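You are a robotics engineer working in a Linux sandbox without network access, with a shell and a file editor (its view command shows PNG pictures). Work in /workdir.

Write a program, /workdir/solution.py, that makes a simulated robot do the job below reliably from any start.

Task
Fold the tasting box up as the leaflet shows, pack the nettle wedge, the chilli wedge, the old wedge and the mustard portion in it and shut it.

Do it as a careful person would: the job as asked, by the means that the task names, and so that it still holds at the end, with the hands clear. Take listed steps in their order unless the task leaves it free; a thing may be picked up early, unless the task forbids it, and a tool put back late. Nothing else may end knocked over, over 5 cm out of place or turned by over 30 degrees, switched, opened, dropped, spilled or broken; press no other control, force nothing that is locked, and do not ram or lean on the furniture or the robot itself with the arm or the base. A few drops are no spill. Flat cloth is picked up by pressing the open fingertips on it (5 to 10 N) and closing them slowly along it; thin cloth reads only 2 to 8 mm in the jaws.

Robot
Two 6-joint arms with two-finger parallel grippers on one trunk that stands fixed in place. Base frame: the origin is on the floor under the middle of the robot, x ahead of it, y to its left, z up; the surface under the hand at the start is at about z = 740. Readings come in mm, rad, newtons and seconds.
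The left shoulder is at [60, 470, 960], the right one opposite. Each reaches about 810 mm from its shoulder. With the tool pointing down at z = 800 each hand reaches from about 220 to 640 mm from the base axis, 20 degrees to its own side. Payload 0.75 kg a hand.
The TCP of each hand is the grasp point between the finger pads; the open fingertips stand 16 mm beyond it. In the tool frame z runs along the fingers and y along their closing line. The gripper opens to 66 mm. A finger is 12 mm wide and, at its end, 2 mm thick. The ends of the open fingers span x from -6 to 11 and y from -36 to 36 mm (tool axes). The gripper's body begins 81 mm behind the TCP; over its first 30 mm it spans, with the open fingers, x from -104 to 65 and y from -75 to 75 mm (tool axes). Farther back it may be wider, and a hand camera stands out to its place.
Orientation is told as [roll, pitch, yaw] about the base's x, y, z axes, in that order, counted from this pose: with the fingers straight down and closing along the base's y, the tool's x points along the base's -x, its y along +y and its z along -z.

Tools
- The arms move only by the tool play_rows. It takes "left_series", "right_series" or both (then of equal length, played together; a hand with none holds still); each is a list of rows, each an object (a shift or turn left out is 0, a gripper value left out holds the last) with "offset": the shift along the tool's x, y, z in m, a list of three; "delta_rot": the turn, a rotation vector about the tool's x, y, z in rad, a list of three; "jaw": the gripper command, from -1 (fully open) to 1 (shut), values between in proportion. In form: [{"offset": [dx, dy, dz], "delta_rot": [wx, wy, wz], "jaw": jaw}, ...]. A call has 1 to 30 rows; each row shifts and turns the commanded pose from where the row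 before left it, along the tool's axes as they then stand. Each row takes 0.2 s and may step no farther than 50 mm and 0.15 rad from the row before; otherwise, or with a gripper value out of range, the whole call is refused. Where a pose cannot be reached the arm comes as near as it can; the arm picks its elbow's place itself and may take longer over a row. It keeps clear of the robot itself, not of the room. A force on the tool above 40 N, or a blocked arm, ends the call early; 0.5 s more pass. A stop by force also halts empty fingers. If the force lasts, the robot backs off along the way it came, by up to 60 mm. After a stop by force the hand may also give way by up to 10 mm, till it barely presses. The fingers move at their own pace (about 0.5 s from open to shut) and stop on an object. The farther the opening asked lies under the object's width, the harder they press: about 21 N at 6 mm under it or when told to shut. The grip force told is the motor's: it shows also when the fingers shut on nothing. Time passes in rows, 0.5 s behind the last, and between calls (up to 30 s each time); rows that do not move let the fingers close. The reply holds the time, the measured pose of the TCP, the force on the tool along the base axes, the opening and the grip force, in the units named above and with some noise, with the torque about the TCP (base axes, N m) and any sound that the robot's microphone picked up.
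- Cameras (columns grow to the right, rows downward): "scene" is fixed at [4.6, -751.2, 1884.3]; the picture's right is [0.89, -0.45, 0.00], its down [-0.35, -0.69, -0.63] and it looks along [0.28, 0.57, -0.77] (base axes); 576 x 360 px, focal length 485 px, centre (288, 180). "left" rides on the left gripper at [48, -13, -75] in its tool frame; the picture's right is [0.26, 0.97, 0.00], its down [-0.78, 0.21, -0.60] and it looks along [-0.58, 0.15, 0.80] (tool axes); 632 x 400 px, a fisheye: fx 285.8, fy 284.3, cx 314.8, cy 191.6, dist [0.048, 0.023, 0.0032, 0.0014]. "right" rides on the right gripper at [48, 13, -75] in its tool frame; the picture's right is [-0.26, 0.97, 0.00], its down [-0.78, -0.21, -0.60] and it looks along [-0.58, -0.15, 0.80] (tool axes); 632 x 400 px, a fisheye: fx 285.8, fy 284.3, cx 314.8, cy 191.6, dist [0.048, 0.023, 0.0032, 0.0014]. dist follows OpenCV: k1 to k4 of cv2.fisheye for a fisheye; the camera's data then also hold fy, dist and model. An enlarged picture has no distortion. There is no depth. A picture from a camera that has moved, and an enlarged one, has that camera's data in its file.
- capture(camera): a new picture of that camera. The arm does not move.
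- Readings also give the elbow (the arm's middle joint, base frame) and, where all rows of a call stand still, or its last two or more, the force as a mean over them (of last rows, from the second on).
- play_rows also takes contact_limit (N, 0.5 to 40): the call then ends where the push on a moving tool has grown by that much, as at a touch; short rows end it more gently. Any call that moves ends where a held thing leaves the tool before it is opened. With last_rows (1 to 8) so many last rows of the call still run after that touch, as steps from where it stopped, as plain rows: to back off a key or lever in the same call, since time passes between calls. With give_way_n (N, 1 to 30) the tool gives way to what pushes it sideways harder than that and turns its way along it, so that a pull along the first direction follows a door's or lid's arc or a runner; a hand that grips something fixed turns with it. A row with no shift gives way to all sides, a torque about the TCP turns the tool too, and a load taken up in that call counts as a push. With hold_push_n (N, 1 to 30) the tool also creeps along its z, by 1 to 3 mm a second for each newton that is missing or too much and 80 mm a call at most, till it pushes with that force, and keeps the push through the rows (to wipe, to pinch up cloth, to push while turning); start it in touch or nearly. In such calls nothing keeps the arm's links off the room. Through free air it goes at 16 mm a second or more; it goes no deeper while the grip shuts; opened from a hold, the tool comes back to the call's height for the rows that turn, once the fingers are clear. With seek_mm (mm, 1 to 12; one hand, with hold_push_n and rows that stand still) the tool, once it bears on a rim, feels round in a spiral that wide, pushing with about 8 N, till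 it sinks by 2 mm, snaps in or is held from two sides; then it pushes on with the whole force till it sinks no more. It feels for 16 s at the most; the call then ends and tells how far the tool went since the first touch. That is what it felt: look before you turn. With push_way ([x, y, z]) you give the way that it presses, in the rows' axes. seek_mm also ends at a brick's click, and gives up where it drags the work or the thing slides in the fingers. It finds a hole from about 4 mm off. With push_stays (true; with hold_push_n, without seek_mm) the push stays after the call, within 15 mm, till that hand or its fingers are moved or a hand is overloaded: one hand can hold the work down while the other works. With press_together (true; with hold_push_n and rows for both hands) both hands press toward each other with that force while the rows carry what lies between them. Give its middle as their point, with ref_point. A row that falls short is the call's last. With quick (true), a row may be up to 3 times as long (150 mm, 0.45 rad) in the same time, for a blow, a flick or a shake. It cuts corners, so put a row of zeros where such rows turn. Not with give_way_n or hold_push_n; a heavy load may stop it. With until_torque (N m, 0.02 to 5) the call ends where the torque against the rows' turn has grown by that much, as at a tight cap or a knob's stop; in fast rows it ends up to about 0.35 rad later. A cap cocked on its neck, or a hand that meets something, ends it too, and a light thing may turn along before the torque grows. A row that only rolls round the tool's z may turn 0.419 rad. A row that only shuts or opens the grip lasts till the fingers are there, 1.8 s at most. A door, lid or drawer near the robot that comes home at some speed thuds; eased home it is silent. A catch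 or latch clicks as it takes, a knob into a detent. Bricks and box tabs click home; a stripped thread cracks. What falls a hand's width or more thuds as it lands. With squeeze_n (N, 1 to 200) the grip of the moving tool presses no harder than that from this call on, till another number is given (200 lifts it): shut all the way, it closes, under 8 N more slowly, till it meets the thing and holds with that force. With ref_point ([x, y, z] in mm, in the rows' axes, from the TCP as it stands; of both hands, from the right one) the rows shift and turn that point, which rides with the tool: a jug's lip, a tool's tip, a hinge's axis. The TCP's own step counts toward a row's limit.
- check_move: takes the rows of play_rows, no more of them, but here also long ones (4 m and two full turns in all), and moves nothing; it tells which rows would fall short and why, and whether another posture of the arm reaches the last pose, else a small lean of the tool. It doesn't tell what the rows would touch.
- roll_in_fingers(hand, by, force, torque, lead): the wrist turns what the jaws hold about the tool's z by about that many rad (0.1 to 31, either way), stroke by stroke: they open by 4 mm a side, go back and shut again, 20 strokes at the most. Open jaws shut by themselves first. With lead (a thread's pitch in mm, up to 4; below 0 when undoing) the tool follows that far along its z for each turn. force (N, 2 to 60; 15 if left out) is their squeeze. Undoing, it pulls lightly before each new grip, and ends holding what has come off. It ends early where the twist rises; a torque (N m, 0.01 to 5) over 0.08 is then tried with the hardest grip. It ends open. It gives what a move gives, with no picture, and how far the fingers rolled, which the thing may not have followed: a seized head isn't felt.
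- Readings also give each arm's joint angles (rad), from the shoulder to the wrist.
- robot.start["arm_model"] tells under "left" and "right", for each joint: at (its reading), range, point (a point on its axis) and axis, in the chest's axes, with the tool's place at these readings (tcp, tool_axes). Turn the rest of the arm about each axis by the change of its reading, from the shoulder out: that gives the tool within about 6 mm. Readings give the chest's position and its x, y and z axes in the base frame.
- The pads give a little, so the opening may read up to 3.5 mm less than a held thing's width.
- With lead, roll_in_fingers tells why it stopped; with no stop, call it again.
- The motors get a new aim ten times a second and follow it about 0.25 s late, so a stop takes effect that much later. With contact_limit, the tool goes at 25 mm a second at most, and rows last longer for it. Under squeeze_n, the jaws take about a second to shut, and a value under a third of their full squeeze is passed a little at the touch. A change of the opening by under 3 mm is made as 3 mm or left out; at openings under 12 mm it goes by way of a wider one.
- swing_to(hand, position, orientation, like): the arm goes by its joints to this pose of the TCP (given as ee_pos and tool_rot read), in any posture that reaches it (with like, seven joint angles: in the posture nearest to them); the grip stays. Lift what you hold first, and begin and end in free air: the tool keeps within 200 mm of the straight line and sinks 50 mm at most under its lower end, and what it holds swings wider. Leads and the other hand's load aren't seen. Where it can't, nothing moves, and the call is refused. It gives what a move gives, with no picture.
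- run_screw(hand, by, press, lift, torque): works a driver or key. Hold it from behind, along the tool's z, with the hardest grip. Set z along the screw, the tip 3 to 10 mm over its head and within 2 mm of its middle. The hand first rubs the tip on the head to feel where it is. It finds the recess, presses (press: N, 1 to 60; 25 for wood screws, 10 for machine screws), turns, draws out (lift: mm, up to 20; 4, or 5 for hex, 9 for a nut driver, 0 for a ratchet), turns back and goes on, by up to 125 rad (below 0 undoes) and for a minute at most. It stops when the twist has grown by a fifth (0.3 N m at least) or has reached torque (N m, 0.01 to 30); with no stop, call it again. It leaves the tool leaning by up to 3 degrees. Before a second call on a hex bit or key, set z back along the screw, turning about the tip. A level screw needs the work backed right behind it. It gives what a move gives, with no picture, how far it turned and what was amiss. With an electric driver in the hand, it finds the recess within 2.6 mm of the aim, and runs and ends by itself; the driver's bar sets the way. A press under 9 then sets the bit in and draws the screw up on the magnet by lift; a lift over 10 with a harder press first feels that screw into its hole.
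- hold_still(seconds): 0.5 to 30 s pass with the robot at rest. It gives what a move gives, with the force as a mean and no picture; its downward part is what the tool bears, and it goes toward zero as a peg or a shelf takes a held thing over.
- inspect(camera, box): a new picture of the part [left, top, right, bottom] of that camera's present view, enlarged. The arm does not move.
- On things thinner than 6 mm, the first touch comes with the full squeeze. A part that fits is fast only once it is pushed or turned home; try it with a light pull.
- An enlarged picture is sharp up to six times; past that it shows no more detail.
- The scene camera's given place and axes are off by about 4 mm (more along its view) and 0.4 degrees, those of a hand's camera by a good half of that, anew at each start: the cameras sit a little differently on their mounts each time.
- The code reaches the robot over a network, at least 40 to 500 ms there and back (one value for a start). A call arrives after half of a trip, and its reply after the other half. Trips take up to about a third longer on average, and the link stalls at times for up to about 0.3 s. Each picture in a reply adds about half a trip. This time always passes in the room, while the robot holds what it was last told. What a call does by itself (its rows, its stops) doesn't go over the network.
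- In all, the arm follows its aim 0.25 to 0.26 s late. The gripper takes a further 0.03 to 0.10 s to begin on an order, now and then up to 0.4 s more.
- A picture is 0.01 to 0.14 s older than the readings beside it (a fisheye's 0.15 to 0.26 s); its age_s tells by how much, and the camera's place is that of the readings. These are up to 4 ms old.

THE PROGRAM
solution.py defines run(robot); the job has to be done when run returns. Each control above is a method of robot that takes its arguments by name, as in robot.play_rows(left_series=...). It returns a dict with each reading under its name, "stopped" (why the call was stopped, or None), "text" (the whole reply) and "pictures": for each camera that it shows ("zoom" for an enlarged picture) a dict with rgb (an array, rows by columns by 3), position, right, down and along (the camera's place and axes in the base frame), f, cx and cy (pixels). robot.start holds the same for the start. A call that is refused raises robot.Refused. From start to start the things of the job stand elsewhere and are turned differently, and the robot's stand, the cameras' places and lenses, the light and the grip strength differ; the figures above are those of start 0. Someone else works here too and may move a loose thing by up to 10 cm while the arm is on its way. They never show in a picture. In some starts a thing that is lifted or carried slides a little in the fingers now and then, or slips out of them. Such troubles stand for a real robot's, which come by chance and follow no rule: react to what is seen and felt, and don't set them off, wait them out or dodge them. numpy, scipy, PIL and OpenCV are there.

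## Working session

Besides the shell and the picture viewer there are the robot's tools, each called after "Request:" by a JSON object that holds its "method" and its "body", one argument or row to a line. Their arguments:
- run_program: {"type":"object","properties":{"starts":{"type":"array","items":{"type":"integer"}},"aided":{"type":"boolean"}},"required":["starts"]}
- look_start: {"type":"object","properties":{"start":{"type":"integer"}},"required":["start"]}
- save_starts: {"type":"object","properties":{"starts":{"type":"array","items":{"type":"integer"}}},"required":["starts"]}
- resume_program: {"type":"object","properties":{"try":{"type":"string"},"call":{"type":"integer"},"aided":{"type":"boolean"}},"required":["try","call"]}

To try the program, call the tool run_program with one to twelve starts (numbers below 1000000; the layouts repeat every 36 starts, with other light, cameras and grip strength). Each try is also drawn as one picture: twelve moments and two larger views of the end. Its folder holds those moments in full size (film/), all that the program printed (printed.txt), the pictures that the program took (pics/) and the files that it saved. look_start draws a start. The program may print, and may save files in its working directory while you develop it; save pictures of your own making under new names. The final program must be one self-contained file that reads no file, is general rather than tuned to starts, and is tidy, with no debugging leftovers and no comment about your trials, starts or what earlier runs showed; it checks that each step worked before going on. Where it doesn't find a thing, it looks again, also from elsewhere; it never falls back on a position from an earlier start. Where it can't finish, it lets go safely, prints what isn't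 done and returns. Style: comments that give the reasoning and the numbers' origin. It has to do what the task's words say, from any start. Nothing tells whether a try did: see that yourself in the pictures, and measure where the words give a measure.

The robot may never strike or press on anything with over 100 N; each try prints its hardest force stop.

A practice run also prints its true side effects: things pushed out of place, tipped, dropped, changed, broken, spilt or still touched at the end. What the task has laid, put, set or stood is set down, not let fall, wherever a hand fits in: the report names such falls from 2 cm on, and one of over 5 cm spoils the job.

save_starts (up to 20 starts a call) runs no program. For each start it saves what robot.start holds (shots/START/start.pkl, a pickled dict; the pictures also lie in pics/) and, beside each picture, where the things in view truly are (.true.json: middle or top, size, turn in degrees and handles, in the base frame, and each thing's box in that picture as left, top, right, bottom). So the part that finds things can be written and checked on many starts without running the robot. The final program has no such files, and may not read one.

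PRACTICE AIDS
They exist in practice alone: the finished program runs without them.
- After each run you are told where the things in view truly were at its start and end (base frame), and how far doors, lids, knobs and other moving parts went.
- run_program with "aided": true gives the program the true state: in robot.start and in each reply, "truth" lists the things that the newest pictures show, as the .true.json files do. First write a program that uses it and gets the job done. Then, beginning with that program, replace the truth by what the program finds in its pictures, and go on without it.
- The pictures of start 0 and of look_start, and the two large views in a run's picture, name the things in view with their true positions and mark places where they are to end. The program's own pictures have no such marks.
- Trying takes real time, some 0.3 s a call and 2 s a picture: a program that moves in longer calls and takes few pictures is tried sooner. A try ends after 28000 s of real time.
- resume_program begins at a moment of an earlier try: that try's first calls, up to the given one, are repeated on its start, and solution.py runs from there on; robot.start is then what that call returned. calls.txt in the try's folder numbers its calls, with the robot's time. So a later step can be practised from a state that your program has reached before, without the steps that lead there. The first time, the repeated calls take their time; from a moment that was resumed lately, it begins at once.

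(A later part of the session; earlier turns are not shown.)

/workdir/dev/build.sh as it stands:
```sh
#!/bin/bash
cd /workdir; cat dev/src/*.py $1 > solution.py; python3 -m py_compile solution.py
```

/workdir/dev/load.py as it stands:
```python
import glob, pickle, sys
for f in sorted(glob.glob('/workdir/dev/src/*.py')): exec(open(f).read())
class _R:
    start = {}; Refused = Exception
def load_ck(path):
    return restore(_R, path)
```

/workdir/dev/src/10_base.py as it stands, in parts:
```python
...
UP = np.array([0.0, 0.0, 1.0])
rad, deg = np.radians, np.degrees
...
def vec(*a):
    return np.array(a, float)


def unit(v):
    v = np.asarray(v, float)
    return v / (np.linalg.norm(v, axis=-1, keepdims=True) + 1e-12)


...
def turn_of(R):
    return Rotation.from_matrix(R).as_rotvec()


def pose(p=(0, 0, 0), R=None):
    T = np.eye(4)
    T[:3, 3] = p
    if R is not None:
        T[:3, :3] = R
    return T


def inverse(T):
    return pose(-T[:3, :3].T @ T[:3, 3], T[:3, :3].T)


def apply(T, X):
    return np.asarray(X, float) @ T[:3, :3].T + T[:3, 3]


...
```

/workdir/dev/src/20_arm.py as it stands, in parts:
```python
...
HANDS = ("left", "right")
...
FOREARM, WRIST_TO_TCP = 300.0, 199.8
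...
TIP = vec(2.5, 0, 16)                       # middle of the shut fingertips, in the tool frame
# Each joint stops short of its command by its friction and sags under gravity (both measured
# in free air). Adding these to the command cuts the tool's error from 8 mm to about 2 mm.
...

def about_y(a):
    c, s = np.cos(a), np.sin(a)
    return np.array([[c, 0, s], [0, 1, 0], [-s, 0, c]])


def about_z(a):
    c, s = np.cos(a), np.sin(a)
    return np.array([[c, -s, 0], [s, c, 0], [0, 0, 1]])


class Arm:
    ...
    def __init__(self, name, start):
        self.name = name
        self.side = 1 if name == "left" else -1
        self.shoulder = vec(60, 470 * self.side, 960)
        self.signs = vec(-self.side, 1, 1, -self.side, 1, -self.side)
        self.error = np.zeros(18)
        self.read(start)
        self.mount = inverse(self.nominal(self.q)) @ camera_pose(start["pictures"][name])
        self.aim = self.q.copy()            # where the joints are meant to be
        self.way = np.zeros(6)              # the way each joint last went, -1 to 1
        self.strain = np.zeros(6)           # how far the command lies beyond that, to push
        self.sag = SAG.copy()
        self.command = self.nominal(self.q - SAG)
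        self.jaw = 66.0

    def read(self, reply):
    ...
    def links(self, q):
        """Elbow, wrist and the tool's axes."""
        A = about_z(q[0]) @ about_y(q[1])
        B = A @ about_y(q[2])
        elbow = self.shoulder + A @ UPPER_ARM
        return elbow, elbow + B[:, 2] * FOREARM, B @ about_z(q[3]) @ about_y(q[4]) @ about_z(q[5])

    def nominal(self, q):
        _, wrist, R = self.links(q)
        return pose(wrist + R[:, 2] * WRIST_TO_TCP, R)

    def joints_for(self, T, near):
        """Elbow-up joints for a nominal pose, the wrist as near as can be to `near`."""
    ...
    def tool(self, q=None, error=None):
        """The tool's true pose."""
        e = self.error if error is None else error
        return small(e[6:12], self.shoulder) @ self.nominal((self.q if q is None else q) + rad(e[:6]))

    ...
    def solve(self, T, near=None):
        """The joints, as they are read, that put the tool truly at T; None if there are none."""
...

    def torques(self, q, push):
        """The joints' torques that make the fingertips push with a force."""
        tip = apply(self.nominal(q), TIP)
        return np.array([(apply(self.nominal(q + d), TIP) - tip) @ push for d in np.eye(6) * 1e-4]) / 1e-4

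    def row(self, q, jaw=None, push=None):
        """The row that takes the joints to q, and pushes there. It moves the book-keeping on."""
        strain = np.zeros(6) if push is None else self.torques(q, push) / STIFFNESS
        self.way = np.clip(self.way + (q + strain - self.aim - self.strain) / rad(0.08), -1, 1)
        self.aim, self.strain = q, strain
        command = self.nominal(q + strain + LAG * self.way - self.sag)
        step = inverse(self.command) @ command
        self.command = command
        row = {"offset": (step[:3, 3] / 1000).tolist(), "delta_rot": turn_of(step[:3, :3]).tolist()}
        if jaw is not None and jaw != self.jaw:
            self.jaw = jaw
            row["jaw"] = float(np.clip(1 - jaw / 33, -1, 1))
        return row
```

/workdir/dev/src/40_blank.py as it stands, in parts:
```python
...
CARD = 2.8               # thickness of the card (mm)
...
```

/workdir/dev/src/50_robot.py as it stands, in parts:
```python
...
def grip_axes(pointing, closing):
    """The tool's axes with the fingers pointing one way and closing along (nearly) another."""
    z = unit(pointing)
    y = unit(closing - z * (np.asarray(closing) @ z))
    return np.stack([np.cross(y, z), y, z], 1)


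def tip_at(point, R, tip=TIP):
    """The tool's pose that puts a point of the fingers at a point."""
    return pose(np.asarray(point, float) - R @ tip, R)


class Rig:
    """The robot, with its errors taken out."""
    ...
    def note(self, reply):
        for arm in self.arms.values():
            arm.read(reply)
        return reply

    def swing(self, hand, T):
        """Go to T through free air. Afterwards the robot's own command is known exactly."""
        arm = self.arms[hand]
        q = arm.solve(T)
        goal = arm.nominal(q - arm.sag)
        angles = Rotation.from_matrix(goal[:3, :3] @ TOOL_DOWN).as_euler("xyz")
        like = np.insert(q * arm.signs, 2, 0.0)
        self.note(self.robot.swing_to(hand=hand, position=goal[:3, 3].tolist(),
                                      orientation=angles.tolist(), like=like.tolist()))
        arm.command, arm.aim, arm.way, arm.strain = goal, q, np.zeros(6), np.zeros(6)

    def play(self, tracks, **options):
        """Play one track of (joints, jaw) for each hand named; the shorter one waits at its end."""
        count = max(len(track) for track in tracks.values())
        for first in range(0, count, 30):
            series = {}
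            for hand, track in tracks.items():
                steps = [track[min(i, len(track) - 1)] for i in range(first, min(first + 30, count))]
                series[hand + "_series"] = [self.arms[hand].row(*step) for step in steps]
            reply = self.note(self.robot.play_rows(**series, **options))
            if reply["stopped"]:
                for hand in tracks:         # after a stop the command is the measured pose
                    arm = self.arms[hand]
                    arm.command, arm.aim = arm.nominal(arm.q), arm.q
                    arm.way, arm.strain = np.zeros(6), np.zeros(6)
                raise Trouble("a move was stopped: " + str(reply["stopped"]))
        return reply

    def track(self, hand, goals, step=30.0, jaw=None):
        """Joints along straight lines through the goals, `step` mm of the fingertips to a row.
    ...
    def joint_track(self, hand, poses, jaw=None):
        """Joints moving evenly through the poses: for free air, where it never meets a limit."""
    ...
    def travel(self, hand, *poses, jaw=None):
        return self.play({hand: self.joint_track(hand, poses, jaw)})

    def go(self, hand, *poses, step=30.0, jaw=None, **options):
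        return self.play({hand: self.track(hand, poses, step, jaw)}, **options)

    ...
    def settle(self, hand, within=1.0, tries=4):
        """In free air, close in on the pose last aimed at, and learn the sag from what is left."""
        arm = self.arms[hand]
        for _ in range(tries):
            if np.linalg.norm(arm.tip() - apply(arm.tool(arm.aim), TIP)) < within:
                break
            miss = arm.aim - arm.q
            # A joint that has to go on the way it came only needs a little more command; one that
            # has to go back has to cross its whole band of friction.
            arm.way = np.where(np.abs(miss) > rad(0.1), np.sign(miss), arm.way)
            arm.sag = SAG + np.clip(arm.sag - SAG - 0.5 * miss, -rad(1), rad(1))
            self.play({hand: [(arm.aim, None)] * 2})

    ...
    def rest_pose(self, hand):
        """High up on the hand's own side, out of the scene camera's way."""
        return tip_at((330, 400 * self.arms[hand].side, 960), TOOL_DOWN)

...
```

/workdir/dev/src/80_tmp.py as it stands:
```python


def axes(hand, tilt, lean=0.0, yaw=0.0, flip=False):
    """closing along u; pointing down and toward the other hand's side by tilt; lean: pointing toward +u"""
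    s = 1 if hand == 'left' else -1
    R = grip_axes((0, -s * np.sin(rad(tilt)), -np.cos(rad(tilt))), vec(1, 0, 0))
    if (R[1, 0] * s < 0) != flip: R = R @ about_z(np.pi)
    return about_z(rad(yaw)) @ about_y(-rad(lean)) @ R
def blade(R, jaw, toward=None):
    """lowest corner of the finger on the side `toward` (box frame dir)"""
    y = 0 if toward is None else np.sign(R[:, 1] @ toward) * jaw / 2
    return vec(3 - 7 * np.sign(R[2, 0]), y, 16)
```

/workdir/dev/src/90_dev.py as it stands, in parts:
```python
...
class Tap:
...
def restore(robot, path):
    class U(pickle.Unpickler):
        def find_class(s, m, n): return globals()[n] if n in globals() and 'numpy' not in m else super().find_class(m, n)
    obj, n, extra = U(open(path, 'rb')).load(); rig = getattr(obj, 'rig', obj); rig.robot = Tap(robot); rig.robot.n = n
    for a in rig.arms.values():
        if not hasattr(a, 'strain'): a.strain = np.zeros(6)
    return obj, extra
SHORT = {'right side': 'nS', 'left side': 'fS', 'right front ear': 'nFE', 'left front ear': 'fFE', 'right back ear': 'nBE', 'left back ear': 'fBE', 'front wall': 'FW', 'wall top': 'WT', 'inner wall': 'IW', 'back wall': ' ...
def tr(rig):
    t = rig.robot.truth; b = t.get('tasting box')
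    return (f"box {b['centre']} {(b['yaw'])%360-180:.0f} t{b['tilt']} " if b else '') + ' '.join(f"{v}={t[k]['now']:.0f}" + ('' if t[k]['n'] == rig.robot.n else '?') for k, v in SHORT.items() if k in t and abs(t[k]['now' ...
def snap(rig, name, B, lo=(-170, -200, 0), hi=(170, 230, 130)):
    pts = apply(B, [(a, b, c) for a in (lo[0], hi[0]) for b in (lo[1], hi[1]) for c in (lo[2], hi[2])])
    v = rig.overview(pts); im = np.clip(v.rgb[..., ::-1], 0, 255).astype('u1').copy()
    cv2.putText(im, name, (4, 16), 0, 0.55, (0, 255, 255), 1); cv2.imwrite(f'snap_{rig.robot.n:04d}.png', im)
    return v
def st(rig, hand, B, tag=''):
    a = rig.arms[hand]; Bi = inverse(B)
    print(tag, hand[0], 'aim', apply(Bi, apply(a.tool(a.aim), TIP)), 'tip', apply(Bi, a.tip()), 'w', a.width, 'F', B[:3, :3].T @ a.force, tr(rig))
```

```bash
cd /workdir && cat >> dev/src/80_tmp.py <<'EOF'
def probe(rig, hand, poses):
    """check_move along nominal poses; returns text"""
    a = rig.arms[hand]; last = a.command; rows = []
    for T in poses:
        s = inverse(last) @ T; last = T
        rows.append({"offset": (s[:3, 3] / 1000).tolist(), "delta_rot": turn_of(s[:3, :3]).tolist()})
    return rig.robot.check_move(**{hand + '_series': rows})['text']
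EOF
cat > dev/exp/e4.py <<'EOF'
import re
def run(robot):
    rig, ex = restore(robot, '/workdir/runs/008_start33/ck_cal.pkl'); B = ex['B']; RB = B[:3, :3]
    def first(t):
        m = re.search(r'\(row (\d+): ([^;]*); short by ([\d.]+)', t); return (int(m[1]), m[2][-12:], float(m[3])) if m else t
    R = axes('left', 10)
    rig.swing('left', tip_at((280, 150, 950), R))
    for x in (80, 120, 150, 170, 190, 210, 230, 250, 270):
        ps = [tip_at((x, 100, 950), R)] + [tip_at((x, 100, z), R) for z in np.arange(860, 700, -10)]
        f = first(probe(rig, 'left', ps)); print('down', x, f, 860 - 10 * (f[0] - 2) + f[2] if isinstance(f, tuple) else '')
    for lean in (-15, 0, 15, 30):
      for z in (740, 780):
        R = axes('left', 10, lean)
        ps = [tip_at((330, 100, 900), R)] + [tip_at((x, 100, z), R) for x in np.arange(330, 100, -10)]
        f = first(probe(rig, 'left', ps)); print('in', lean, z, f, 330 - 10 * (f[0] - 2) + f[2] if isinstance(f, tuple) else '')
    for tr_, tl in ((35, 35), (35, 25), (45, 45), (55, 35), (20, 20)):
        Rr = axes('right', tr_); rig.swing('left', rig.rest_pose('left')); rig.swing('right', tip_at((350, 0, 800), Rr))
        p = apply(rig.arms['right'].nominal(rig.arms['right'].q), TIP)
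        R = axes('left', tl); rig.swing('left', tip_at((350, 260, 820), R))
        out = []
        for dx in (0, 40, 70, 100, 130):
            ps = [tip_at(p + (dx, y, 0), R) for y in np.arange(220, -70, -10)]
            f = first(probe(rig, 'left', ps)); out.append((dx, f[1][-5:], 220 - 10 * (f[0] - 1) + f[2]) if isinstance(f, tuple) else f)
        print(tr_, tl, out)
EOF
dev/build.sh dev/exp/e4.py
```

```text
(no output)
```

Request:
{"method": "resume_program", "body": {
  "try": "008_start33",
  "call": 66
}}

```text
start 33: the program ran to its end; ended at 124 s after 58 calls; force stops 0; side effects: none; picture: runs/015_start33/film.png
truly, at the start (base frame, mm): tasting box middle [382.0, 36.0, 741.0], turned 179.0 degrees; nettle wedge middle [610.0, 443.0, 752.0], turned -72.0 degrees; tasting box inside top [381.0, 34.0, 743.0], turned 179.0 degrees; chilli wedge middle [277.0, 322.0, 752.0], turned -84.0 degrees; old wedge middle [648.0, -295.0, 752.0], turned 108.0 degrees; mustard portion middle [619.0, -426.0, 752.0], turned 146.0 degrees; tasting box wall top middle [385.0, 189.0, 741.0], turned to -0.0 degrees (shut 90.0, open 0.0); tasting box inner wall middle [386.0, 218.0, 741.0], turned to -0.0 degrees (shut 90.0, open 0.0); tasting box front wall middle [385.0, 159.0, 741.0], turned to -0.0 degrees (shut 90.0, open 0.0); tasting box right front ear middle [267.0, 161.0, 741.0], turned to -0.0 degrees (shut 90.0, open 0.0); tasting box left front ear middle [503.0, 156.0, 741.0], turned to -0.0 degrees (shut 90.0, open 0.0); tasting box right side middle [263.0, 39.0, 741.0], turned to 0.0 degrees (shut 90.0, open 0.0); tasting box left side middle [500.0, 33.0, 741.0], turned to 0.0 degrees (shut 90.0, open 0.0); tasting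 box right back ear middle [261.0, -84.0, 741.0], turned to 0.0 degrees (shut 90.0, open 0.0); tasting box back wall middle [378.0, -87.0, 741.0], turned to -0.0 degrees (shut 90.0, open 0.0); tasting box right lid wing middle [268.0, -206.0, 741.0], turned to 0.0 degrees (shut 90.0, open 0.0)
truly, at the end (base frame, mm): tasting box middle [382.0, 36.0, 741.0], turned 179.0 degrees; nettle wedge middle [610.0, 443.0, 752.0], turned -72.0 degrees; tasting box inside top [381.0, 34.0, 743.0], turned 179.0 degrees; chilli wedge middle [277.0, 322.0, 752.0], turned -84.0 degrees; old wedge middle [648.0, -295.0, 752.0], turned 108.0 degrees; mustard portion middle [619.0, -426.0, 752.0], turned 146.0 degrees; tasting box inner wall middle [386.0, 218.0, 741.0], turned to -0.0 degrees (shut 90.0, open 0.0); tasting box back wall middle [378.0, -87.0, 741.0], turned to -0.0 degrees (shut 90.0, open 0.0); tasting box right side middle [263.0, 39.0, 741.0], turned to 0.0 degrees (shut 90.0, open 0.0); tasting box wall top middle [385.0, 189.0, 741.0], turned to -0.0 degrees (shut 90.0, open 0.0); tasting box right back ear middle [261.0, -84.0, 741.0], turned to 0.0 degrees (shut 90.0, open 0.0); tasting box front wall middle [385.0, 159.0, 741.0], turned to -0.0 degrees (shut 90.0, open 0.0); tasting box right front ear middle [267.0, 161.0, 741.0], turned to -0.0 degrees (shut 90.0, open 0.0); tasting box left side middle [500.0, 33.0, 741.0], turned to 0.0 degrees (shut 90.0, open 0.0); tasting box left back ear middle [496.0, -89.0, 741.0], turned to 0.0 degrees (shut 90.0, open 0.0); tasting box left front ear middle [503.0, 156.0, 741.0], turned to -0.0 degrees (shut 90.0, open 0.0)
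truly, parts that move: tasting box wall top turns from 90 (shut) to 0 (open) degrees: -0 at the start, -0 to -0 on the way, -0 at the end; tasting box inner wall turns from 90 (shut) to 0 (open) degrees: -0 at the start, -0 to -0 on the way, -0 at the end; tasting box front wall turns from 90 (shut) to 0 (open) degrees: -0 at the start, -0 to -0 on the way, -0 at the end; tasting box right front ear turns from 90 (shut) to 0 (open) degrees: -0 at the start, -0 to -0 on the way, -0 at the end; tasting box left front ear turns from 90 (shut) to 0 (open) degrees: -0 at the start, -0 to -0 on the way, -0 at the end; tasting box right side turns from 90 (shut) to 0 (open) degrees: 0 at the start, 0 to 0 on the way, 0 at the end; tasting box left side turns from 90 (shut) to 0 (open) degrees: 0 at the start, 0 to 0 on the way, 0 at the end; tasting box right back ear turns from 90 (shut) to 0 (open) degrees: 0 at the start, 0 to 0 on the way, 0 at the end
down 80 (5, "robot's body", 9.0) 839.0
down 120 (5, "robot's body", 9.0) 839.0
down 150 (5, "robot's body", 9.0) 839.0
down 170 (5, "robot's body", 9.0) 839.0
down 190 (5, "robot's body", 9.0) 839.0
down 210 (5, "robot's body", 9.0) 839.0
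down 230 (9, "robot's body", 7.0) 797.0
down 250 (14, "robot's body", 10.0) 750.0
down 270 every row is in reach 
in -15 740 (14, "robot's body", 12.0) 222.0
in -15 780 (14, "robot's body", 11.0) 221.0
in 0 740 (10, "robot's body", 4.0) 254.0
in 0 780 (12, "robot's body", 6.0) 236.0
in 15 740 (8, "robot's body", 11.0) 281.0
in 15 780 (10, "robot's body", 5.0) 255.0
in 30 740 (6, "robot's body", 11.0) 301.0
in 30 780 (6, "robot's body", 6.0) 296.0
35 35 [(0, 'r arm', -24.0), (40, 'r arm', -23.0), 'every row is in reach', 'every row is in reach', 'every row is in reach']
35 25 [(0, 'r arm', 10.0), (40, 'r arm', 5.0), 'every row is in reach', 'every row is in reach', (130, 'lder)', -55.0)]
45 45 ['every row is in reach', 'every row is in reach', 'every row is in reach', 'every row is in reach', 'every row is in reach']
55 35 ['every row is in reach', 'every row is in reach', 'every row is in reach', 'every row is in reach', 'every row is in reach']
20 20 [(0, 'r arm', 65.0), (40, 'r arm', 54.0), 'every row is in reach', (100, 'lder)', -54.0), (130, 'lder)', -28.0)]
```

```bash
cd /workdir
python3 - <<'EOF'
p='/workdir/dev/src/50_robot.py'; s=open(p).read()
s=s.replace('''            if reply["stopped"]:
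''','''            short = [reply[key] for key in reply if "out of reach" in key]
            if reply["stopped"] or short:
''').replace('''str(reply["stopped"]))''','''str(reply["stopped"] or short))''')
open(p,'w').write(s)
EOF
cat > dev/exp/e3.py <<'EOF'
def run(robot):
    rig, ex = restore(robot, '/workdir/runs/008_start33/ck_cal.pkl'); B = ex['B']; RB = B[:3, :3]
    Rr = axes('right', 40); tr_ = blade(Rr, 0)
    hold = lambda z: B @ tip_at((30, -60, z), Rr, tr_)
    rig.travel('right', hold(60), jaw=0); rig.go('right', hold(10), hold(CARD), step=10); st(rig, 'right', B, 'touch')
    rig.go('right', (hold(CARD), 0, -8 * UP), (hold(CARD), 0, -8 * UP)); st(rig, 'right', B, 'hold')
    R = axes('left', 30, -15); tp = blade(R, 66, vec(1, 0, 0))
    at = lambda u, z: B @ tip_at((u, 50, z), R, tp)
    rig.travel('left', at(153, 60), jaw=66); rig.go('left', at(153, 10), at(153, 0), step=10); st(rig, 'left', B, 'touch'); print(apply(inverse(B) @ rig.arms['left'].tool(), tp))
    def show(tag): 
        v = snap(rig, tag, B); print(tag, apply(inverse(B) @ rig.arms['left'].tool(), tp), rig.arms['left'].force, tr(rig))
    rig.go('left', (at(153, 0), 66, -2 * UP), (at(145, 0), 66, -2 * UP), (at(145, 0), 66, RB @ (-4, 0, -2)), step=3); show('edge')
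    def arc(a, f=4, r=53.5):
        d = vec(np.cos(rad(a)), 0, np.sin(rad(a)))
        p = vec(91.5, 0, 1.4) + r * d
        return (at(p[0], p[2]), 66, RB @ (-f * d))
    for a in (5, 10, 20, 30):
        rig.go('left', arc(a - 2.5), arc(a), step=3); show(f'arc{a}')
    for a in (45, 60, 75, 90):
        rig.go('left', arc(a, 0, 45), step=5); show(f'arc{a}')
    for a in (90, 105, 120, 135, 150):
        rig.go('left', arc(a, 0, 45), step=5); show(f'fold{a}')
        rig.go('left', arc(a - 20, 0, 45), arc(max(a - 60, 50), 0, 50), step=10); show(f'free{a}')
        rig.robot.hold_still(seconds=5); show(f'free{a}+5s')
        rig.go('left', arc(a - 20, 0, 45), step=10)
EOF
dev/build.sh dev/exp/e3.py
```

```text
(no output)
```

Request:
{"method": "resume_program", "body": {
  "try": "008_start33",
  "call": 66,
  "aided": true
}}

```text
start 33: the program ran to its end; ended at 167 s after 58 calls; force stops 0; side effects: wj box is still touched; picture: runs/016_start33/film.png
truly, at the start (base frame, mm): tasting box middle [382.0, 36.0, 741.0], turned 179.0 degrees; nettle wedge middle [610.0, 443.0, 752.0], turned -72.0 degrees; tasting box inside top [381.0, 34.0, 743.0], turned 179.0 degrees; chilli wedge middle [277.0, 322.0, 752.0], turned -84.0 degrees; old wedge middle [648.0, -295.0, 752.0], turned 108.0 degrees; mustard portion middle [619.0, -426.0, 752.0], turned 146.0 degrees; tasting box wall top middle [385.0, 189.0, 741.0], turned to -0.0 degrees (shut 90.0, open 0.0); tasting box inner wall middle [386.0, 218.0, 741.0], turned to -0.0 degrees (shut 90.0, open 0.0); tasting box front wall middle [385.0, 159.0, 741.0], turned to -0.0 degrees (shut 90.0, open 0.0); tasting box right front ear middle [267.0, 161.0, 741.0], turned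 to -0.0 degrees (shut 90.0, open 0.0); tasting box left front ear middle [503.0, 156.0, 741.0], turned to -0.0 degrees (shut 90.0, open 0.0); tasting box right side middle [263.0, 39.0, 741.0], turned to 0.0 degrees (shut 90.0, open 0.0); tasting box left side middle [500.0, 33.0, 741.0], turned to 0.0 degrees (shut 90.0, open 0.0); tasting box right back ear middle [261.0, -84.0, 741.0], turned to 0.0 degrees (shut 90.0, open 0.0); tasting box back wall middle [378.0, -87.0, 741.0], turned to -0.0 degrees (shut 90.0, open 0.0); tasting box right lid wing middle [268.0, -206.0, 741.0], turned to 0.0 degrees (shut 90.0, open 0.0)
truly, at the end (base frame, mm): tasting box middle [378.0, 36.0, 741.0], turned -180.0 degrees; nettle wedge middle [610.0, 443.0, 752.0], turned -72.0 degrees; tasting box inside top [378.0, 34.0, 743.0], turned -180.0 degrees; chilli wedge middle [277.0, 322.0, 752.0], turned -84.0 degrees; old wedge middle [648.0, -295.0, 752.0], turned 108.0 degrees; mustard portion middle [619.0, -426.0, 752.0], turned 146.0 degrees; tasting box back wall middle [379.0, -87.0, 741.0], turned to 0.0 degrees (shut 90.0, open 0.0); tasting box front wall middle [377.0, 159.0, 742.0], turned to -0.0 degrees (shut 90.0, open 0.0); tasting box left side middle [496.0, 37.0, 742.0], turned to 0.9 degrees (shut 90.0, open 0.0); tasting box left back ear middle [497.0, -86.0, 742.0], turned to 0.0 degrees (shut 90.0, open 0.0); tasting box wall top middle [377.0, 189.0, 742.0], turned to -0.0 degrees (shut 90.0, open 0.0); tasting box inner wall middle [376.0, 218.0, 742.0], turned to 0.0 degrees (shut 90.0, open 0.0); tasting box right back ear middle [261.0, -88.0, 742.0], turned to 0.0 degrees (shut 90.0, open 0.0); tasting box right side middle [260.0, 35.0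, 742.0], turned to 0.0 degrees (shut 90.0, open 0.0); tasting box lid middle [380.0, -205.0, 741.0], turned to -0.0 degrees (shut 90.0, open 0.0); tasting box right front ear middle [259.0, 157.0, 742.0], turned to -0.0 degrees (shut 90.0, open 0.0)
truly, parts that move: tasting box wall top turns from 90 (shut) to 0 (open) degrees: -0 at the start, -0 to -0 on the way, -0 at the end; tasting box inner wall turns from 90 (shut) to 0 (open) degrees: -0 at the start, -0 to -0 on the way, 0 at the end; tasting box front wall turns from 90 (shut) to 0 (open) degrees: -0 at the start, -0 to -0 on the way, -0 at the end; tasting box right front ear turns from 90 (shut) to 0 (open) degrees: -0 at the start, -0 to -0 on the way, -0 at the end; tasting box left front ear turns from 90 (shut) to 0 (open) degrees: -0 at the start, -0 to -0 on the way, 0 at the end; tasting box right side turns from 90 (shut) to 0 (open) degrees: 0 at the start, 0 to 0 on the way, 0 at the end; tasting box left side turns from 90 (shut) to 0 (open) degrees: 0 at the start, 0 to 0.9 on the way, 0.9 at the end; tasting box right back ear turns from 90 (shut) to 0 (open) degrees: 0 at the start, 0 to 0 on the way, 0 at the end
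touch r aim [ 30.  -54.3   7.6] tip [ 31.4 -54.9   7.8] w 0.0 F [-3.1 -4.1  4.4] box [382.0, 37.0, 741.0] -1 t0 
hold r aim [ 30.  -54.3   7.6] tip [ 31.4 -54.8   7.7] w 0.0 F [ 2.3  3.3 11.2] box [382.0, 37.0, 741.0] -1 t0 
touch l aim [122.1  43.5  12.2] tip [121.7  42.5  12.3] w 65.3 F [-12.    7.9   8. ] box [382.0, 37.0, 741.0] -1 t0 
[152.6  49.    0.1]
edge [150.1  50.2   0.4] [12.6 -5.3  6.6] box [382.0, 37.0, 741.0] -1 t0 
arc5 [144.6  50.7   0.4] [12.6 -5.1 -2.1] box [382.0, 37.0, 741.0] -1 t0 
arc10 [141.7  52.    1. ] [12.7 -6.2 -4. ] box [380.0, 36.0, 741.0] 0 t0 
arc20 [131.3  48.7   5.2] [ 9.3 -5.9 -3.3] box [378.0, 36.0, 741.0] 0 t0 fS=1
arc30 [126.5  47.   12.2] [10.3 -6.8 -4.5] box [378.0, 36.0, 741.0] 0 t0 fS=1
arc45 [122.8  51.7  24.8] [ 9.2 -5.8 -3.7] box [378.0, 36.0, 741.0] 0 t0 fS=1
arc60 [113.9  52.1  32.7] [ 8.2 -4.7 -3. ] box [378.0, 36.0, 741.0] 0 t0 fS=1
arc75 [102.5  50.9  37.5] [ 7.9 -5.1 -3.6] box [378.0, 36.0, 741.0] 0 t0 fS=1
arc90 [91.3 51.4 39.1] [ 7.8 -4.9 -3.1] box [378.0, 36.0, 741.0] 0 t0 fS=1
fold90 [91.3 51.3 39.5] [ 7.2 -5.1 -3. ] box [378.0, 36.0, 741.0] 0 t0 fS=1
free90 [123.3  51.4  35.8] [-7.3  5.   2.3] box [378.0, 36.0, 741.0] 0 t0 fS=1
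free90+5s [123.3  51.4  35.8] [-7.3  5.   2.3] box [378.0, 36.0, 741.0] 0 t0 fS=1
fold105 [79.3 50.7 37.7] [ 7.5 -3.9 -3.3] box [378.0, 36.0, 741.0] 0 t0 fS=1
free105 [122.4  52.1  35.5] [-8.1  3.7  2.1] box [378.0, 36.0, 741.0] 0 t0 fS=1
free105+5s [122.4  52.1  35.5] [-8.1  3.7  2.1] box [378.0, 36.0, 741.0] 0 t0 fS=1
fold120 [68.6 51.4 34.8] [ 6.7 -4.8 -2.3] box [378.0, 36.0, 741.0] 0 t0 fS=1
free120 [115.8  51.9  40.5] [-7.5  4.6  2.5] box [378.0, 36.0, 741.0] 0 t0 fS=1
free120+5s [115.8  51.9  40.5] [-7.5  4.6  2.5] box [378.0, 36.0, 741.0] 0 t0 fS=1
fold135 [60.2 52.3 27.2] [ 6.7 -4.8 -3.5] box [378.0, 36.0, 741.0] 0 t0 fS=1
free135 [104.   51.5  46.4] [-6.8  4.3  1. ] box [378.0, 36.0, 741.0] 0 t0 fS=1
free135+5s [104.   51.5  46.4] [-6.8  4.3  1. ] box [378.0, 36.0, 741.0] 0 t0 fS=1
fold150 [52.8 51.4 18.9] [ 6.7 -4.8 -3.4] box [378.0, 36.0, 741.0] 0 t0 fS=1
free150 [91.6 51.3 48.4] [-6.4  4.4  1.3] box [378.0, 36.0, 741.0] 0 t0 fS=1
free150+5s [91.6 51.3 48.4] [-6.4  4.4  1.3] box [378.0, 36.0, 741.0] 0 t0 fS=1
```

```bash
cd /workdir && cat > dev/exp/e5.py <<'EOF'
def run(robot):
    rig = Rig(Tap(robot)); rng = np.random.default_rng(int(robot.start['left_ee_pos'][0])); log = []
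    for h in HANDS: rig.swing(h, rig.rest_pose(h))
    def rnd(h):
        a = rig.arms[h]
        while True:
            p = vec(rng.uniform(280, 540), a.side * rng.uniform(130, 420), rng.uniform(830, 880))
            R = axes(h, rng.uniform(-5, 50), rng.uniform(-30, 30)) @ about_z(rad(rng.uniform(-100, 100)))
            q = a.solve(tip_at(p, R))
            if q is not None and q[2] > 0.5 and abs(q[4]) > 0.25 and abs(q[3]) < 1.7 and np.abs(q-a.aim).max() < 2: return tip_at(p, R)
    def rec(kind, prev):
        for h, a in rig.arms.items(): log.append(dict(h=h, kind=kind, q=a.q, qc=a.joints_for(a.command, a.q), aim=a.aim, way=a.way, prev=prev[h], F=a.force))
    try:
      for i in range(22):
        T = {h: rnd(h) for h in HANDS}; prev = {h: a.q for h, a in rig.arms.items()}
        rig.play({h: rig.joint_track(h, [T[h]]) for h in HANDS}); rec('far', prev)
        for k in range(5):
            prev = {h: a.q for h, a in rig.arms.items()}
            try: tk = {h: rig.track(h, [pose(unit(rng.normal(size=3)) * rng.choice([5, 10, 20])) @ T[h]], rng.choice([4, 10])) for h in HANDS}
            except Trouble: continue
            rig.play(tk); rec('near', prev)
            if k == 4:
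                rig.note(rig.robot.hold_still(seconds=2)); rec('wait', prev)
    except Trouble as e: print(e)
    pickle.dump(log, open('servo.pkl', 'wb'))
EOF
dev/build.sh dev/exp/e5.py
```

```text
(no output)
```

Request:
{"method": "run_program", "body": {
  "starts": [33,7],
  "aided": true
}}

```text
start 33: the program ran to its end; ended at 291 s after 154 calls; force stops 0; side effects: none; picture: runs/017_start33/film.png
truly, at the start (base frame, mm): tasting box middle [382.0, 36.0, 741.0], turned 179.0 degrees; nettle wedge middle [610.0, 443.0, 752.0], turned -72.0 degrees; tasting box inside top [381.0, 34.0, 743.0], turned 179.0 degrees; chilli wedge middle [277.0, 322.0, 752.0], turned -84.0 degrees; old wedge middle [648.0, -295.0, 752.0], turned 108.0 degrees; mustard portion middle [619.0, -426.0, 752.0], turned 146.0 degrees; tasting box wall top middle [385.0, 189.0, 741.0], turned to -0.0 degrees (shut 90.0, open 0.0); tasting box inner wall middle [386.0, 218.0, 741.0], turned to -0.0 degrees (shut 90.0, open 0.0); tasting box front wall middle [385.0, 159.0, 741.0], turned to -0.0 degrees (shut 90.0, open 0.0); tasting box right front ear middle [267.0, 161.0, 741.0], turned to -0.0 degrees (shut 90.0, open 0.0); tasting box left front ear middle [503.0, 156.0, 741.0], turned to -0.0 degrees (shut 90.0, open 0.0); tasting box right side middle [263.0, 39.0, 741.0], turned to 0.0 degrees (shut 90.0, open 0.0); tasting box left side middle [500.0, 33.0, 741.0], turned to 0.0 degrees (shut 90.0, open 0.0); tasting box right back ear middle [261.0, -84.0, 741.0], turned to 0.0 degrees (shut 90.0, open 0.0); tasting box back wall middle [378.0, -87.0, 741.0], turned to -0.0 degrees (shut 90.0, open 0.0); tasting box right lid wing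 middle [268.0, -206.0, 741.0], turned to 0.0 degrees (shut 90.0, open 0.0)
truly, at the end (base frame, mm): tasting box middle [382.0, 36.0, 741.0], turned 179.0 degrees; nettle wedge middle [610.0, 443.0, 752.0], turned -72.0 degrees; tasting box inside top [381.0, 34.0, 743.0], turned 179.0 degrees; chilli wedge middle [277.0, 322.0, 752.0], turned -84.0 degrees; old wedge middle [648.0, -295.0, 752.0], turned 108.0 degrees; mustard portion middle [619.0, -426.0, 752.0], turned 146.0 degrees; tasting box left front ear middle [503.0, 156.0, 741.0], turned to -0.0 degrees (shut 90.0, open 0.0); tasting box front wall middle [385.0, 159.0, 741.0], turned to -0.0 degrees (shut 90.0, open 0.0); tasting box wall top middle [385.0, 189.0, 741.0], turned to -0.0 degrees (shut 90.0, open 0.0); tasting box inner wall middle [386.0, 218.0, 741.0], turned to -0.0 degrees (shut 90.0, open 0.0); tasting box lid flap middle [373.0, -319.0, 741.0], turned to 0.0 degrees (shut 90.0, open 0.0); tasting box left side middle [500.0, 33.0, 741.0], turned to 0.0 degrees (shut 90.0, open 0.0); tasting box right lid wing middle [268.0, -206.0, 741.0], turned to 0.0 degrees (shut 90.0, open 0.0); tasting box right front ear middle [267.0, 161.0, 741.0], turned to -0.0 degrees (shut 90.0, open 0.0); tasting box lid middle [376.0, -205.0, 741.0], turned to 0.0 degrees (shut 90.0, open 0.0); tasting box right side middle [263.0, 39.0, 741.0], turned to 0.0 degrees (shut 90.0, open 0.0)
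truly, parts that move: tasting box wall top turns from 90 (shut) to 0 (open) degrees: -0 at the start, -0 to -0 on the way, -0 at the end; tasting box inner wall turns from 90 (shut) to 0 (open) degrees: -0 at the start, -0 to -0 on the way, -0 at the end; tasting box front wall turns from 90 (shut) to 0 (open) degrees: -0 at the start, -0 to -0 on the way, -0 at the end; tasting box right front ear turns from 90 (shut) to 0 (open) degrees: -0 at the start, -0 to -0 on the way, -0 at the end; tasting box left front ear turns from 90 (shut) to 0 (open) degrees: -0 at the start, -0 to -0 on the way, -0 at the end; tasting box right side turns from 90 (shut) to 0 (open) degrees: 0 at the start, 0 to 0 on the way, 0 at the end; tasting box left side turns from 90 (shut) to 0 (open) degrees: 0 at the start, 0 to 0 on the way, 0 at the end; tasting box right back ear turns from 90 (shut) to 0 (open) degrees: 0 at the start, 0 to 0 on the way, 0 at the end

start 7: the program ran to its end; ended at 313 s after 156 calls; force stops 0; side effects: none; picture: runs/017_start7/film.png
truly, at the start (base frame, mm): tasting box middle [471.0, 109.0, 741.0], turned 171.0 degrees; nettle wedge middle [667.0, 384.0, 752.0], turned -165.0 degrees; tasting box inside top [470.0, 108.0, 743.0], turned 171.0 degrees; chilli wedge middle [451.0, 410.0, 752.0], turned -143.0 degrees; old wedge middle [529.0, -438.0, 752.0], turned 9.0 degrees; mustard portion middle [418.0, -361.0, 752.0], turned 89.0 degrees; tasting box right front ear middle [372.0, 248.0, 741.0], turned to -0.0 degrees (shut 90.0, open 0.0); tasting box wall top middle [494.0, 261.0, 741.0], turned to -0.0 degrees (shut 90.0, open 0.0); tasting box front wall middle [489.0, 231.0, 741.0], turned to -0.0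 degrees (shut 90.0, open 0.0); tasting box inner wall middle [498.0, 290.0, 741.0], turned to -0.0 degrees (shut 90.0, open 0.0); tasting box right side middle [354.0, 127.0, 741.0], turned to 0.0 degrees (shut 90.0, open 0.0); tasting box right lid wing middle [327.0, -117.0, 741.0], turned to 0.0 degrees (shut 90.0, open 0.0); tasting box left front ear middle [606.0, 213.0, 741.0], turned to -0.0 degrees (shut 90.0, open 0.0); tasting box right back ear middle [336.0, 6.0, 741.0], turned to 0.0 degrees (shut 90.0, open 0.0); tasting box left side middle [588.0, 92.0, 741.0], turned to 0.0 degrees (shut 90.0, open 0.0); tasting box lid middle [435.0, -129.0, 741.0], turned to 0.0 degrees (shut 90.0, open 0.0)
truly, at the end (base frame, mm): tasting box middle [471.0, 109.0, 741.0], turned 171.0 degrees; nettle wedge middle [667.0, 384.0, 752.0], turned -165.0 degrees; tasting box inside top [470.0, 108.0, 743.0], turned 171.0 degrees; chilli wedge middle [451.0, 410.0, 752.0], turned -143.0 degrees; old wedge middle [529.0, -438.0, 752.0], turned 9.0 degrees; mustard portion middle [418.0, -361.0, 752.0], turned 89.0 degrees; tasting box wall top middle [494.0, 261.0, 741.0], turned to -0.0 degrees (shut 90.0, open 0.0); tasting box front wall middle [489.0, 231.0, 741.0], turned to -0.0 degrees (shut 90.0, open 0.0); tasting box inner wall middle [498.0, 290.0, 741.0], turned to -0.0 degrees (shut 90.0, open 0.0); tasting box right lid wing middle [327.0, -117.0, 741.0], turned to 0.0 degrees (shut 90.0, open 0.0); tasting box lid flap middle [418.0, -241.0, 741.0], turned to 0.0 degrees (shut 90.0, open 0.0); tasting box lid middle [435.0, -129.0, 741.0], turned to 0.0 degrees (shut 90.0, open 0.0); tasting box right front ear middle [372.0, 248.0, 741.0], turned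 to -0.0 degrees (shut 90.0, open 0.0); tasting box left front ear middle [606.0, 213.0, 741.0], turned to -0.0 degrees (shut 90.0, open 0.0); tasting box right back ear middle [336.0, 6.0, 741.0], turned to 0.0 degrees (shut 90.0, open 0.0); tasting box right side middle [354.0, 127.0, 741.0], turned to 0.0 degrees (shut 90.0, open 0.0)
truly, parts that move: tasting box right front ear turns from 90 (shut) to 0 (open) degrees: -0 at the start, -0 to -0 on the way, -0 at the end; tasting box wall top turns from 90 (shut) to 0 (open) degrees: -0 at the start, -0 to -0 on the way, -0 at the end; tasting box front wall turns from 90 (shut) to 0 (open) degrees: -0 at the start, -0 to -0 on the way, -0 at the end; tasting box inner wall turns from 90 (shut) to 0 (open) degrees: -0 at the start, -0 to -0 on the way, -0 at the end; tasting box right side turns from 90 (shut) to 0 (open) degrees: 0 at the start, 0 to 0 on the way, 0 at the end; tasting box right lid wing turns from 90 (shut) to 0 (open) degrees: 0 at the start, 0 to 0 on the way, 0 at the end; tasting box left front ear turns from 90 (shut) to 0 (open) degrees: -0 at the start, -0 to -0 on the way, -0 at the end; tasting box right back ear turns from 90 (shut) to 0 (open) degrees: 0 at the start, 0 to 0 on the way, 0 at the end
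```

```bash
cd /workdir && cat > dev/servo1.py <<'EOF'
exec(open('/workdir/dev/load.py').read())
rig,ex=load_ck('runs/008_start33/ck_cal.pkl')
np.set_printoptions(precision=2)
def hts(a,q):
    e,w,R=a.links(q); return np.array([e[2]/300,w[2]/300,R[2,2],R[2,0]])
def feats(a,q):
    return np.array([(hts(a,q+d)-hts(a,q))/1e-5 for d in np.eye(6)*1e-5])
for run in ('017_start33','017_start7'):
    log=pickle.load(open(f'runs/{run}/servo.pkl','rb'))
    for h in HANDS:
        a=rig.arms[h]; L=[l for l in log if l['h']==h and l['kind']!='wait']
        G=np.array([feats(a,l['q']) for l in L]); E=deg(np.array([l['q']-l['qc'] for l in L])); W=np.array([l['way'] for l in L])
        mv=deg(np.array([l['q']-l['prev'] for l in L]))
        print(run,h,len(L),'tip err',np.round(np.std([apply(a.nominal(l['q']),TIP)-apply(a.nominal(l['aim']),TIP) for l in L],0),2),np.round(np.mean([apply(a.nominal(l['q']),TIP)-apply(a.nominal(l['aim']),TIP) for l in L],0),2))
        for i in range(6):
            ok=(np.abs(W[:,i])>0.99)&(np.abs(mv[:,i])>0.3)
            g=G[:,i]; cols={0:[],1:[0,1,2,3],2:[1,2,3],3:[2,3],4:[2,3],5:[3]}[i]
            A=np.c_[np.ones(len(L)),W[:,i],g[:,cols]]; c=np.linalg.lstsq(A[ok],E[ok,i],rcond=None)[0]
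            r1=np.std((A@c-E[:,i])[ok])
            if cols:
                gg=np.abs(g[:,cols]@c[2:]); A2=np.c_[A,W[:,i]*gg]; c2=np.linalg.lstsq(A2[ok],E[ok,i],rcond=None)[0]; r2=np.std((A2@c2-E[:,i])[ok])
            else: c2=c; r2=r1
            A0=A[:,:2]; c0=np.linalg.lstsq(A0[ok],E[ok,i],rcond=None)[0]
            print('  q',i+1,ok.sum(),'sd const %.3f grav %.3f +load %.3f'%(np.std((A0@c0-E[:,i])[ok]),r1,r2),c2)
        Wt=[(l1['q']-l0['q']) for l0,l1 in zip([l for l in log if l['h']==h],[l for l in log if l['h']==h][1:]) if l1['kind']=='wait']
        print('  wait drift',deg(np.abs(Wt).mean(0)))
EOF
python3 dev/servo1.py
```

```text
017_start33 left 130 tip err [0.99 0.83 2.04] [ 0.41 -0.13 -1.51]
  q 1 115 sd const 0.138 grav 0.138 +load 0.138 [-0.1  -0.27]
  q 2 107 sd const 0.292 grav 0.193 +load 0.151 [-0.26 -0.18  0.4  -1.13 -0.11 -0.01 -0.56]
  q 3 118 sd const 0.220 grav 0.218 +load 0.218 [ 0.19 -0.47 -0.19 -0.13  0.02 -0.04]
  q 4 85 sd const 0.280 grav 0.273 +load 0.272 [ 0.16 -0.21 -0.33  0.03  0.53]
  q 5 116 sd const 0.225 grav 0.212 +load 0.208 [ 0.08 -0.07 -0.32 -0.05 -0.84]
  q 6 110 sd const 0.323 grav 0.323 +load 0.323 [-0.09 -0.36  0.04  3.37]
  wait drift [0.03 0.07 0.1  0.06 0.06 0.07]
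017_start33 right 130 tip err [0.93 0.73 2.4 ] [-0.42 -0.52 -1.93]
  q 1 107 sd const 0.122 grav 0.122 +load 0.122 [ 0.03 -0.25]
  q 2 116 sd const 0.328 grav 0.191 +load 0.163 [ 0.41 -0.4  -1.71  0.35 -0.28 -0.02 -0.59]
  q 3 115 sd const 0.276 grav 0.242 +load 0.224 [ 0.11  0.02 -0.76  0.11  0.07 -0.68]
  q 4 93 sd const 0.292 grav 0.286 +load 0.285 [ 0.01 -0.03 -0.27 -0.04 -0.48]
  q 5 116 sd const 0.233 grav 0.193 +load 0.192 [-0.11 -0.09 -0.44 -0.1  -0.2 ]
  q 6 112 sd const 0.346 grav 0.341 +load 0.341 [-0.11 -0.24 -0.17 -0.49]
  wait drift [0.03 0.06 0.12 0.06 0.08 0.06]
017_start7 left 132 tip err [0.93 0.83 1.86] [ 0.17  0.23 -1.79]
  q 1 117 sd const 0.111 grav 0.111 +load 0.111 [-0.05 -0.24]
  q 2 114 sd const 0.232 grav 0.155 +load 0.121 [-0.28  0.1   0.29 -1.12 -0.23 -0.   -0.58]
  q 3 126 sd const 0.223 grav 0.219 +load 0.219 [ 0.12 -0.41 -0.49 -0.28 -0.05 -0.04]
  q 4 86 sd const 0.302 grav 0.271 +load 0.270 [-0.02 -0.09 -0.68 -0.01 -0.2 ]
  q 5 109 sd const 0.205 grav 0.193 +load 0.193 [-0.04 -0.13 -0.24  0.04  0.12]
  q 6 116 sd const 0.286 grav 0.286 +load 0.284 [ -0.09  -0.31  -0.01 -10.03]
  wait drift [0.03 0.05 0.08 0.05 0.06 0.04]
017_start7 right 132 tip err [1.09 0.79 2.07] [ 0.19  0.   -0.98]
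  q 1 107 sd const 0.103 grav 0.103 +load 0.103 [ 0.07 -0.29]
  q 2 114 sd const 0.249 grav 0.174 +load 0.142 [-0.2   0.01  0.4  -1.   -0.03  0.   -0.58]
  q 3 123 sd const 0.218 grav 0.211 +load 0.210 [-0.11 -0.14 -0.59 -0.04  0.05 -0.52]
  q 4 91 sd const 0.359 grav 0.312 +load 0.311 [ 0.   -0.11 -0.72 -0.02 -0.2 ]
  q 5 113 sd const 0.279 grav 0.213 +load 0.210 [ 0.14 -0.2  -0.7  -0.03  0.5 ]
  q 6 119 sd const 0.357 grav 0.353 +load 0.353 [ 0.02 -0.29  0.18  0.18]
  wait drift [0.03 0.05 0.09 0.05 0.05 0.07]
```

```bash
cd /workdir && cat > dev/servo2.py <<'EOF'
exec(open('/workdir/dev/load.py').read())
from scipy.optimize import least_squares
rig,ex=load_ck('runs/008_start33/ck_cal.pkl')
np.set_printoptions(precision=2)
def hts(a,q):
    e,w,R=a.links(q); return np.array([e[2]/300,w[2]/300,R[2,2],R[2,0]])
def feats(a,q):
    return np.array([(hts(a,q+d)-hts(a,q))/1e-5 for d in np.eye(6)*1e-5])
def jac(a,q):
    return np.array([(apply(a.nominal(q+d),TIP)-apply(a.nominal(q),TIP))/1e-5 for d in np.eye(6)*1e-5]).T
L=[];grp=[]
for k,run in enumerate(('017_start33','017_start7')):
    for l in pickle.load(open(f'runs/{run}/servo.pkl','rb')):
        if l['kind']!='wait': L.append(l); grp.append(2*k+(l['h']=='right'))
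grp=np.array(grp)
G=np.array([feats(rig.arms[l['h']],l['q']) for l in L]); J=np.array([jac(rig.arms[l['h']],l['q']) for l in L]); E=deg(np.array([l['q']-l['qc'] for l in L])); W=np.array([l['way'] for l in L])
far=np.array([l['kind']=='far' for l in L])
def model(x):
    g=-(G@np.r_[x[0],x[1],1,x[2]])*np.r_[0,x[3:8]]
    return g-W*(x[8:14]+x[14]*np.abs(g))
def res(x):
    r=model(x)-E
    return np.r_[(r/0.25).ravel(),(np.einsum('nij,nj->ni',J,rad(r))/0.7).ravel()]
x=least_squares(res,np.r_[1,3,0,.2,.2,.3,.3,.3,[.2]*6,.5],loss='soft_l1').x
print(x); r=model(x)-E; t=np.einsum('nij,nj->ni',J,rad(r)); print(r.std(0),t.std(0),t[far].std(0),t[~far].std(0))
for g in range(4): print(g,t[grp==g].mean(0),t[grp==g].std(0),r[grp==g].mean(0))
print(np.corrcoef(r.T))
# per-group scale
for g in range(4):
    m=grp==g
    def rs(y):
        gg=-(G@np.r_[x[0],x[1],1,x[2]])*np.r_[0,x[3:8]]
        r=gg*y[0]-W*(x[8:14]+x[14]*np.abs(gg))*y[1]-E
        return np.einsum('nij,nj->ni',J,rad(r))[m]
    y=least_squares(lambda y:rs(y).ravel(),[1,1]).x; print(g,y,rs(y).std(0))
EOF
python3 dev/servo2.py
```

```text
[ 2.26  4.66  0.02  0.13  0.13  0.45  0.33 -1.81  0.26  0.16  0.17  0.07  0.05  0.31  0.47]
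[0.14 0.17 0.28 0.28 0.24 0.33] [0.78 0.76 0.97] [0.88 0.99 0.93] [0.75 0.7  0.97]
0 [-0.2   0.49 -0.13] [0.64 0.71 0.78] [ 0.1  -0.07  0.16 -0.14 -0.09  0.08]
1 [0.62 0.07 0.26] [0.86 0.63 0.8 ] [-0.03  0.11 -0.25 -0.05  0.15  0.12]
2 [0.27 0.12 0.67] [0.73 0.7  0.74] [ 0.05 -0.08 -0.01 -0.04  0.04  0.08]
3 [ 0.03 -0.47 -0.72] [0.61 0.67 0.94] [-0.07  0.06  0.09  0.06 -0.09 -0.06]
[[ 1.   -0.28  0.25 -0.35 -0.14  0.37]
 [-0.28  1.   -0.64  0.16  0.45 -0.12]
 [ 0.25 -0.64  1.   -0.1  -0.8   0.02]
 [-0.35  0.16 -0.1   1.    0.11 -0.8 ]
 [-0.14  0.45 -0.8   0.11  1.   -0.08]
 [ 0.37 -0.12  0.02 -0.8  -0.08  1.  ]]
0 [0.98 1.02] [0.63 0.71 0.78]
1 [1.04 0.97] [0.86 0.62 0.79]
2 [1.06 0.97] [0.73 0.69 0.71]
3 [0.93 0.97] [0.61 0.67 0.87]
```

```bash
cd /workdir && python3 - <<'EOF'
p='/workdir/dev/src/20_arm.py'; s=open(p).read()
old=s[s.index('# Each joint stops short'):s.index('def about_y')]
new='''# Each joint sags under the weight that it bears, and stops short of its command by its friction,
# which grows with that weight. The numbers are fitted to the joints' readings in free air; with
# them in the command, the tool's error falls from 8 mm to 1 mm.
WEIGHTS = vec(2.26 / 300, 4.66 / 300, 1.0)            # of elbow, wrist (per mm) and hand
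SAG = rad([0, 0.13, 0.13, 0.45, 0.33, 0])             # per unit of their moment
FRICTION, FRICTION_BY_SAG = rad([0.26, 0.16, 0.17, 0.07, 0.05, 0.31]), 0.47
STIFFNESS = 1000 * vec(90, 265, 240, 55, 100, 30)     # N mm per rad, from pressing on a table


'''
s=s.replace(old,new)
old=s[s.index('    def torques(self'):s.index('        step = inverse(self.command) @ command')]
new='''    def loads(self, q, push):
        """How far the joints give under the arm's weight, and under a push of the fingertips."""
        def energies(q):
            elbow, wrist, R = self.links(q)
            tip = wrist + R @ (TIP + UP * WRIST_TO_TCP)
            return vec(WEIGHTS @ (elbow[2], wrist[2], R[2, 2]), tip @ push)

        slopes = (np.array([energies(q + d) for d in np.eye(6) * 1e-4]) - energies(q)) / 1e-4
        return slopes[:, 0] * SAG, slopes[:, 1] / STIFFNESS

    def row(self, q, jaw=None, push=None):
        """The row that takes the joints to q, and pushes there. It moves the book-keeping on."""
        sag, strain = self.loads(q, np.zeros(3) if push is None else push)
        self.way = np.clip(self.way + (q + strain - self.aim - self.strain) / rad(0.08), -1, 1)
        self.aim, self.strain = q, strain
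        friction = FRICTION + FRICTION_BY_SAG * np.abs(sag + strain)
        command = self.nominal(q + sag + strain + friction * self.way + self.bias)
'''
s=s.replace(old,new)
s=s.replace('''        self.sag = SAG.copy()
        self.command = self.nominal(self.q - SAG)
''','''        self.bias = np.zeros(6)             # what else the command has to make up for
        self.command = self.nominal(self.q)
''')
open(p,'w').write(s)
p='/workdir/dev/src/50_robot.py'; s=open(p).read()
s=s.replace("goal = arm.nominal(q - arm.sag)","goal = arm.nominal(q + arm.loads(q, np.zeros(3))[0] + arm.bias)")
s=s.replace("arm.sag = SAG + np.clip(arm.sag - SAG - 0.5 * miss, -rad(1), rad(1))","arm.bias = np.clip(arm.bias + 0.5 * miss, -rad(1), rad(1))")
open(p,'w').write(s)
p='/workdir/dev/src/90_dev.py'; s=open(p).read()
s=s.replace("a.strain = np.zeros(6)\n","a.strain = np.zeros(6)\n        if not hasattr(a, 'bias'): a.bias = np.zeros(6)\n")
open(p,'w').write(s)
EOF
cat > dev/exp/e3.py <<'EOF'
def run(robot):
    rig, ex = restore(robot, '/workdir/runs/008_start33/ck_cal.pkl'); B = ex['B']; RB = B[:3, :3]
    L = rig.arms['left']
    snap(rig, 'start', B)
    Rr = axes('right', 40); tr_ = blade(Rr, 0)
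    hold = lambda z: B @ tip_at((0, 80, z), Rr, tr_)
    rig.travel('right', hold(60), jaw=0); rig.go('right', hold(10), hold(CARD), step=10)
    rig.go('right', (hold(CARD), 0, -15 * UP), (hold(CARD), 0, -15 * UP)); st(rig, 'right', B, 'hold')
    for lean, f in ((10, 2), (10, 5), (30, 2), (30, 5), (45, 5)):
        R = grip_axes((0, -np.sin(rad(lean)), -np.cos(rad(lean))), vec(0, 1, 0))
        if R[0, 0] > 0: R = R @ about_z(np.pi)
        tp = vec(3, 33 * np.sign(R[1, 1]), 16)
        at = lambda v, z: B @ tip_at((0, v, z), R, tp)
        def show(tag): print(tag, apply(inverse(B) @ L.tool(), tp), L.force, tr(rig))
        rig.travel('left', at(218, 50), jaw=66); rig.go('left', at(218, 10), at(218, 1), (at(218, 1), 66, -1 * UP), step=10); show(f'== {lean} {f} touch')
        rig.go('left', (at(209.4, 1), 66, -1 * UP), (at(209.4, 1), 66, RB @ (0, -f, -1)), step=3); show('edge')
        for z in (2, 4, 7, 12):
            rig.go('left', (at(209.4 - z * z / 106, z), 66, RB @ (0, -f, 0)), step=1); show(f'z{z}')
        snap(rig, f'{lean} {f}', B)
        if rig.robot.truth['inner wall']['now'] > 3 or rig.robot.truth['front wall']['now'] > 2: break
        rig.go('left', at(218, 50))
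EOF
dev/build.sh dev/exp/e3.py
```

```text
(no output)
```

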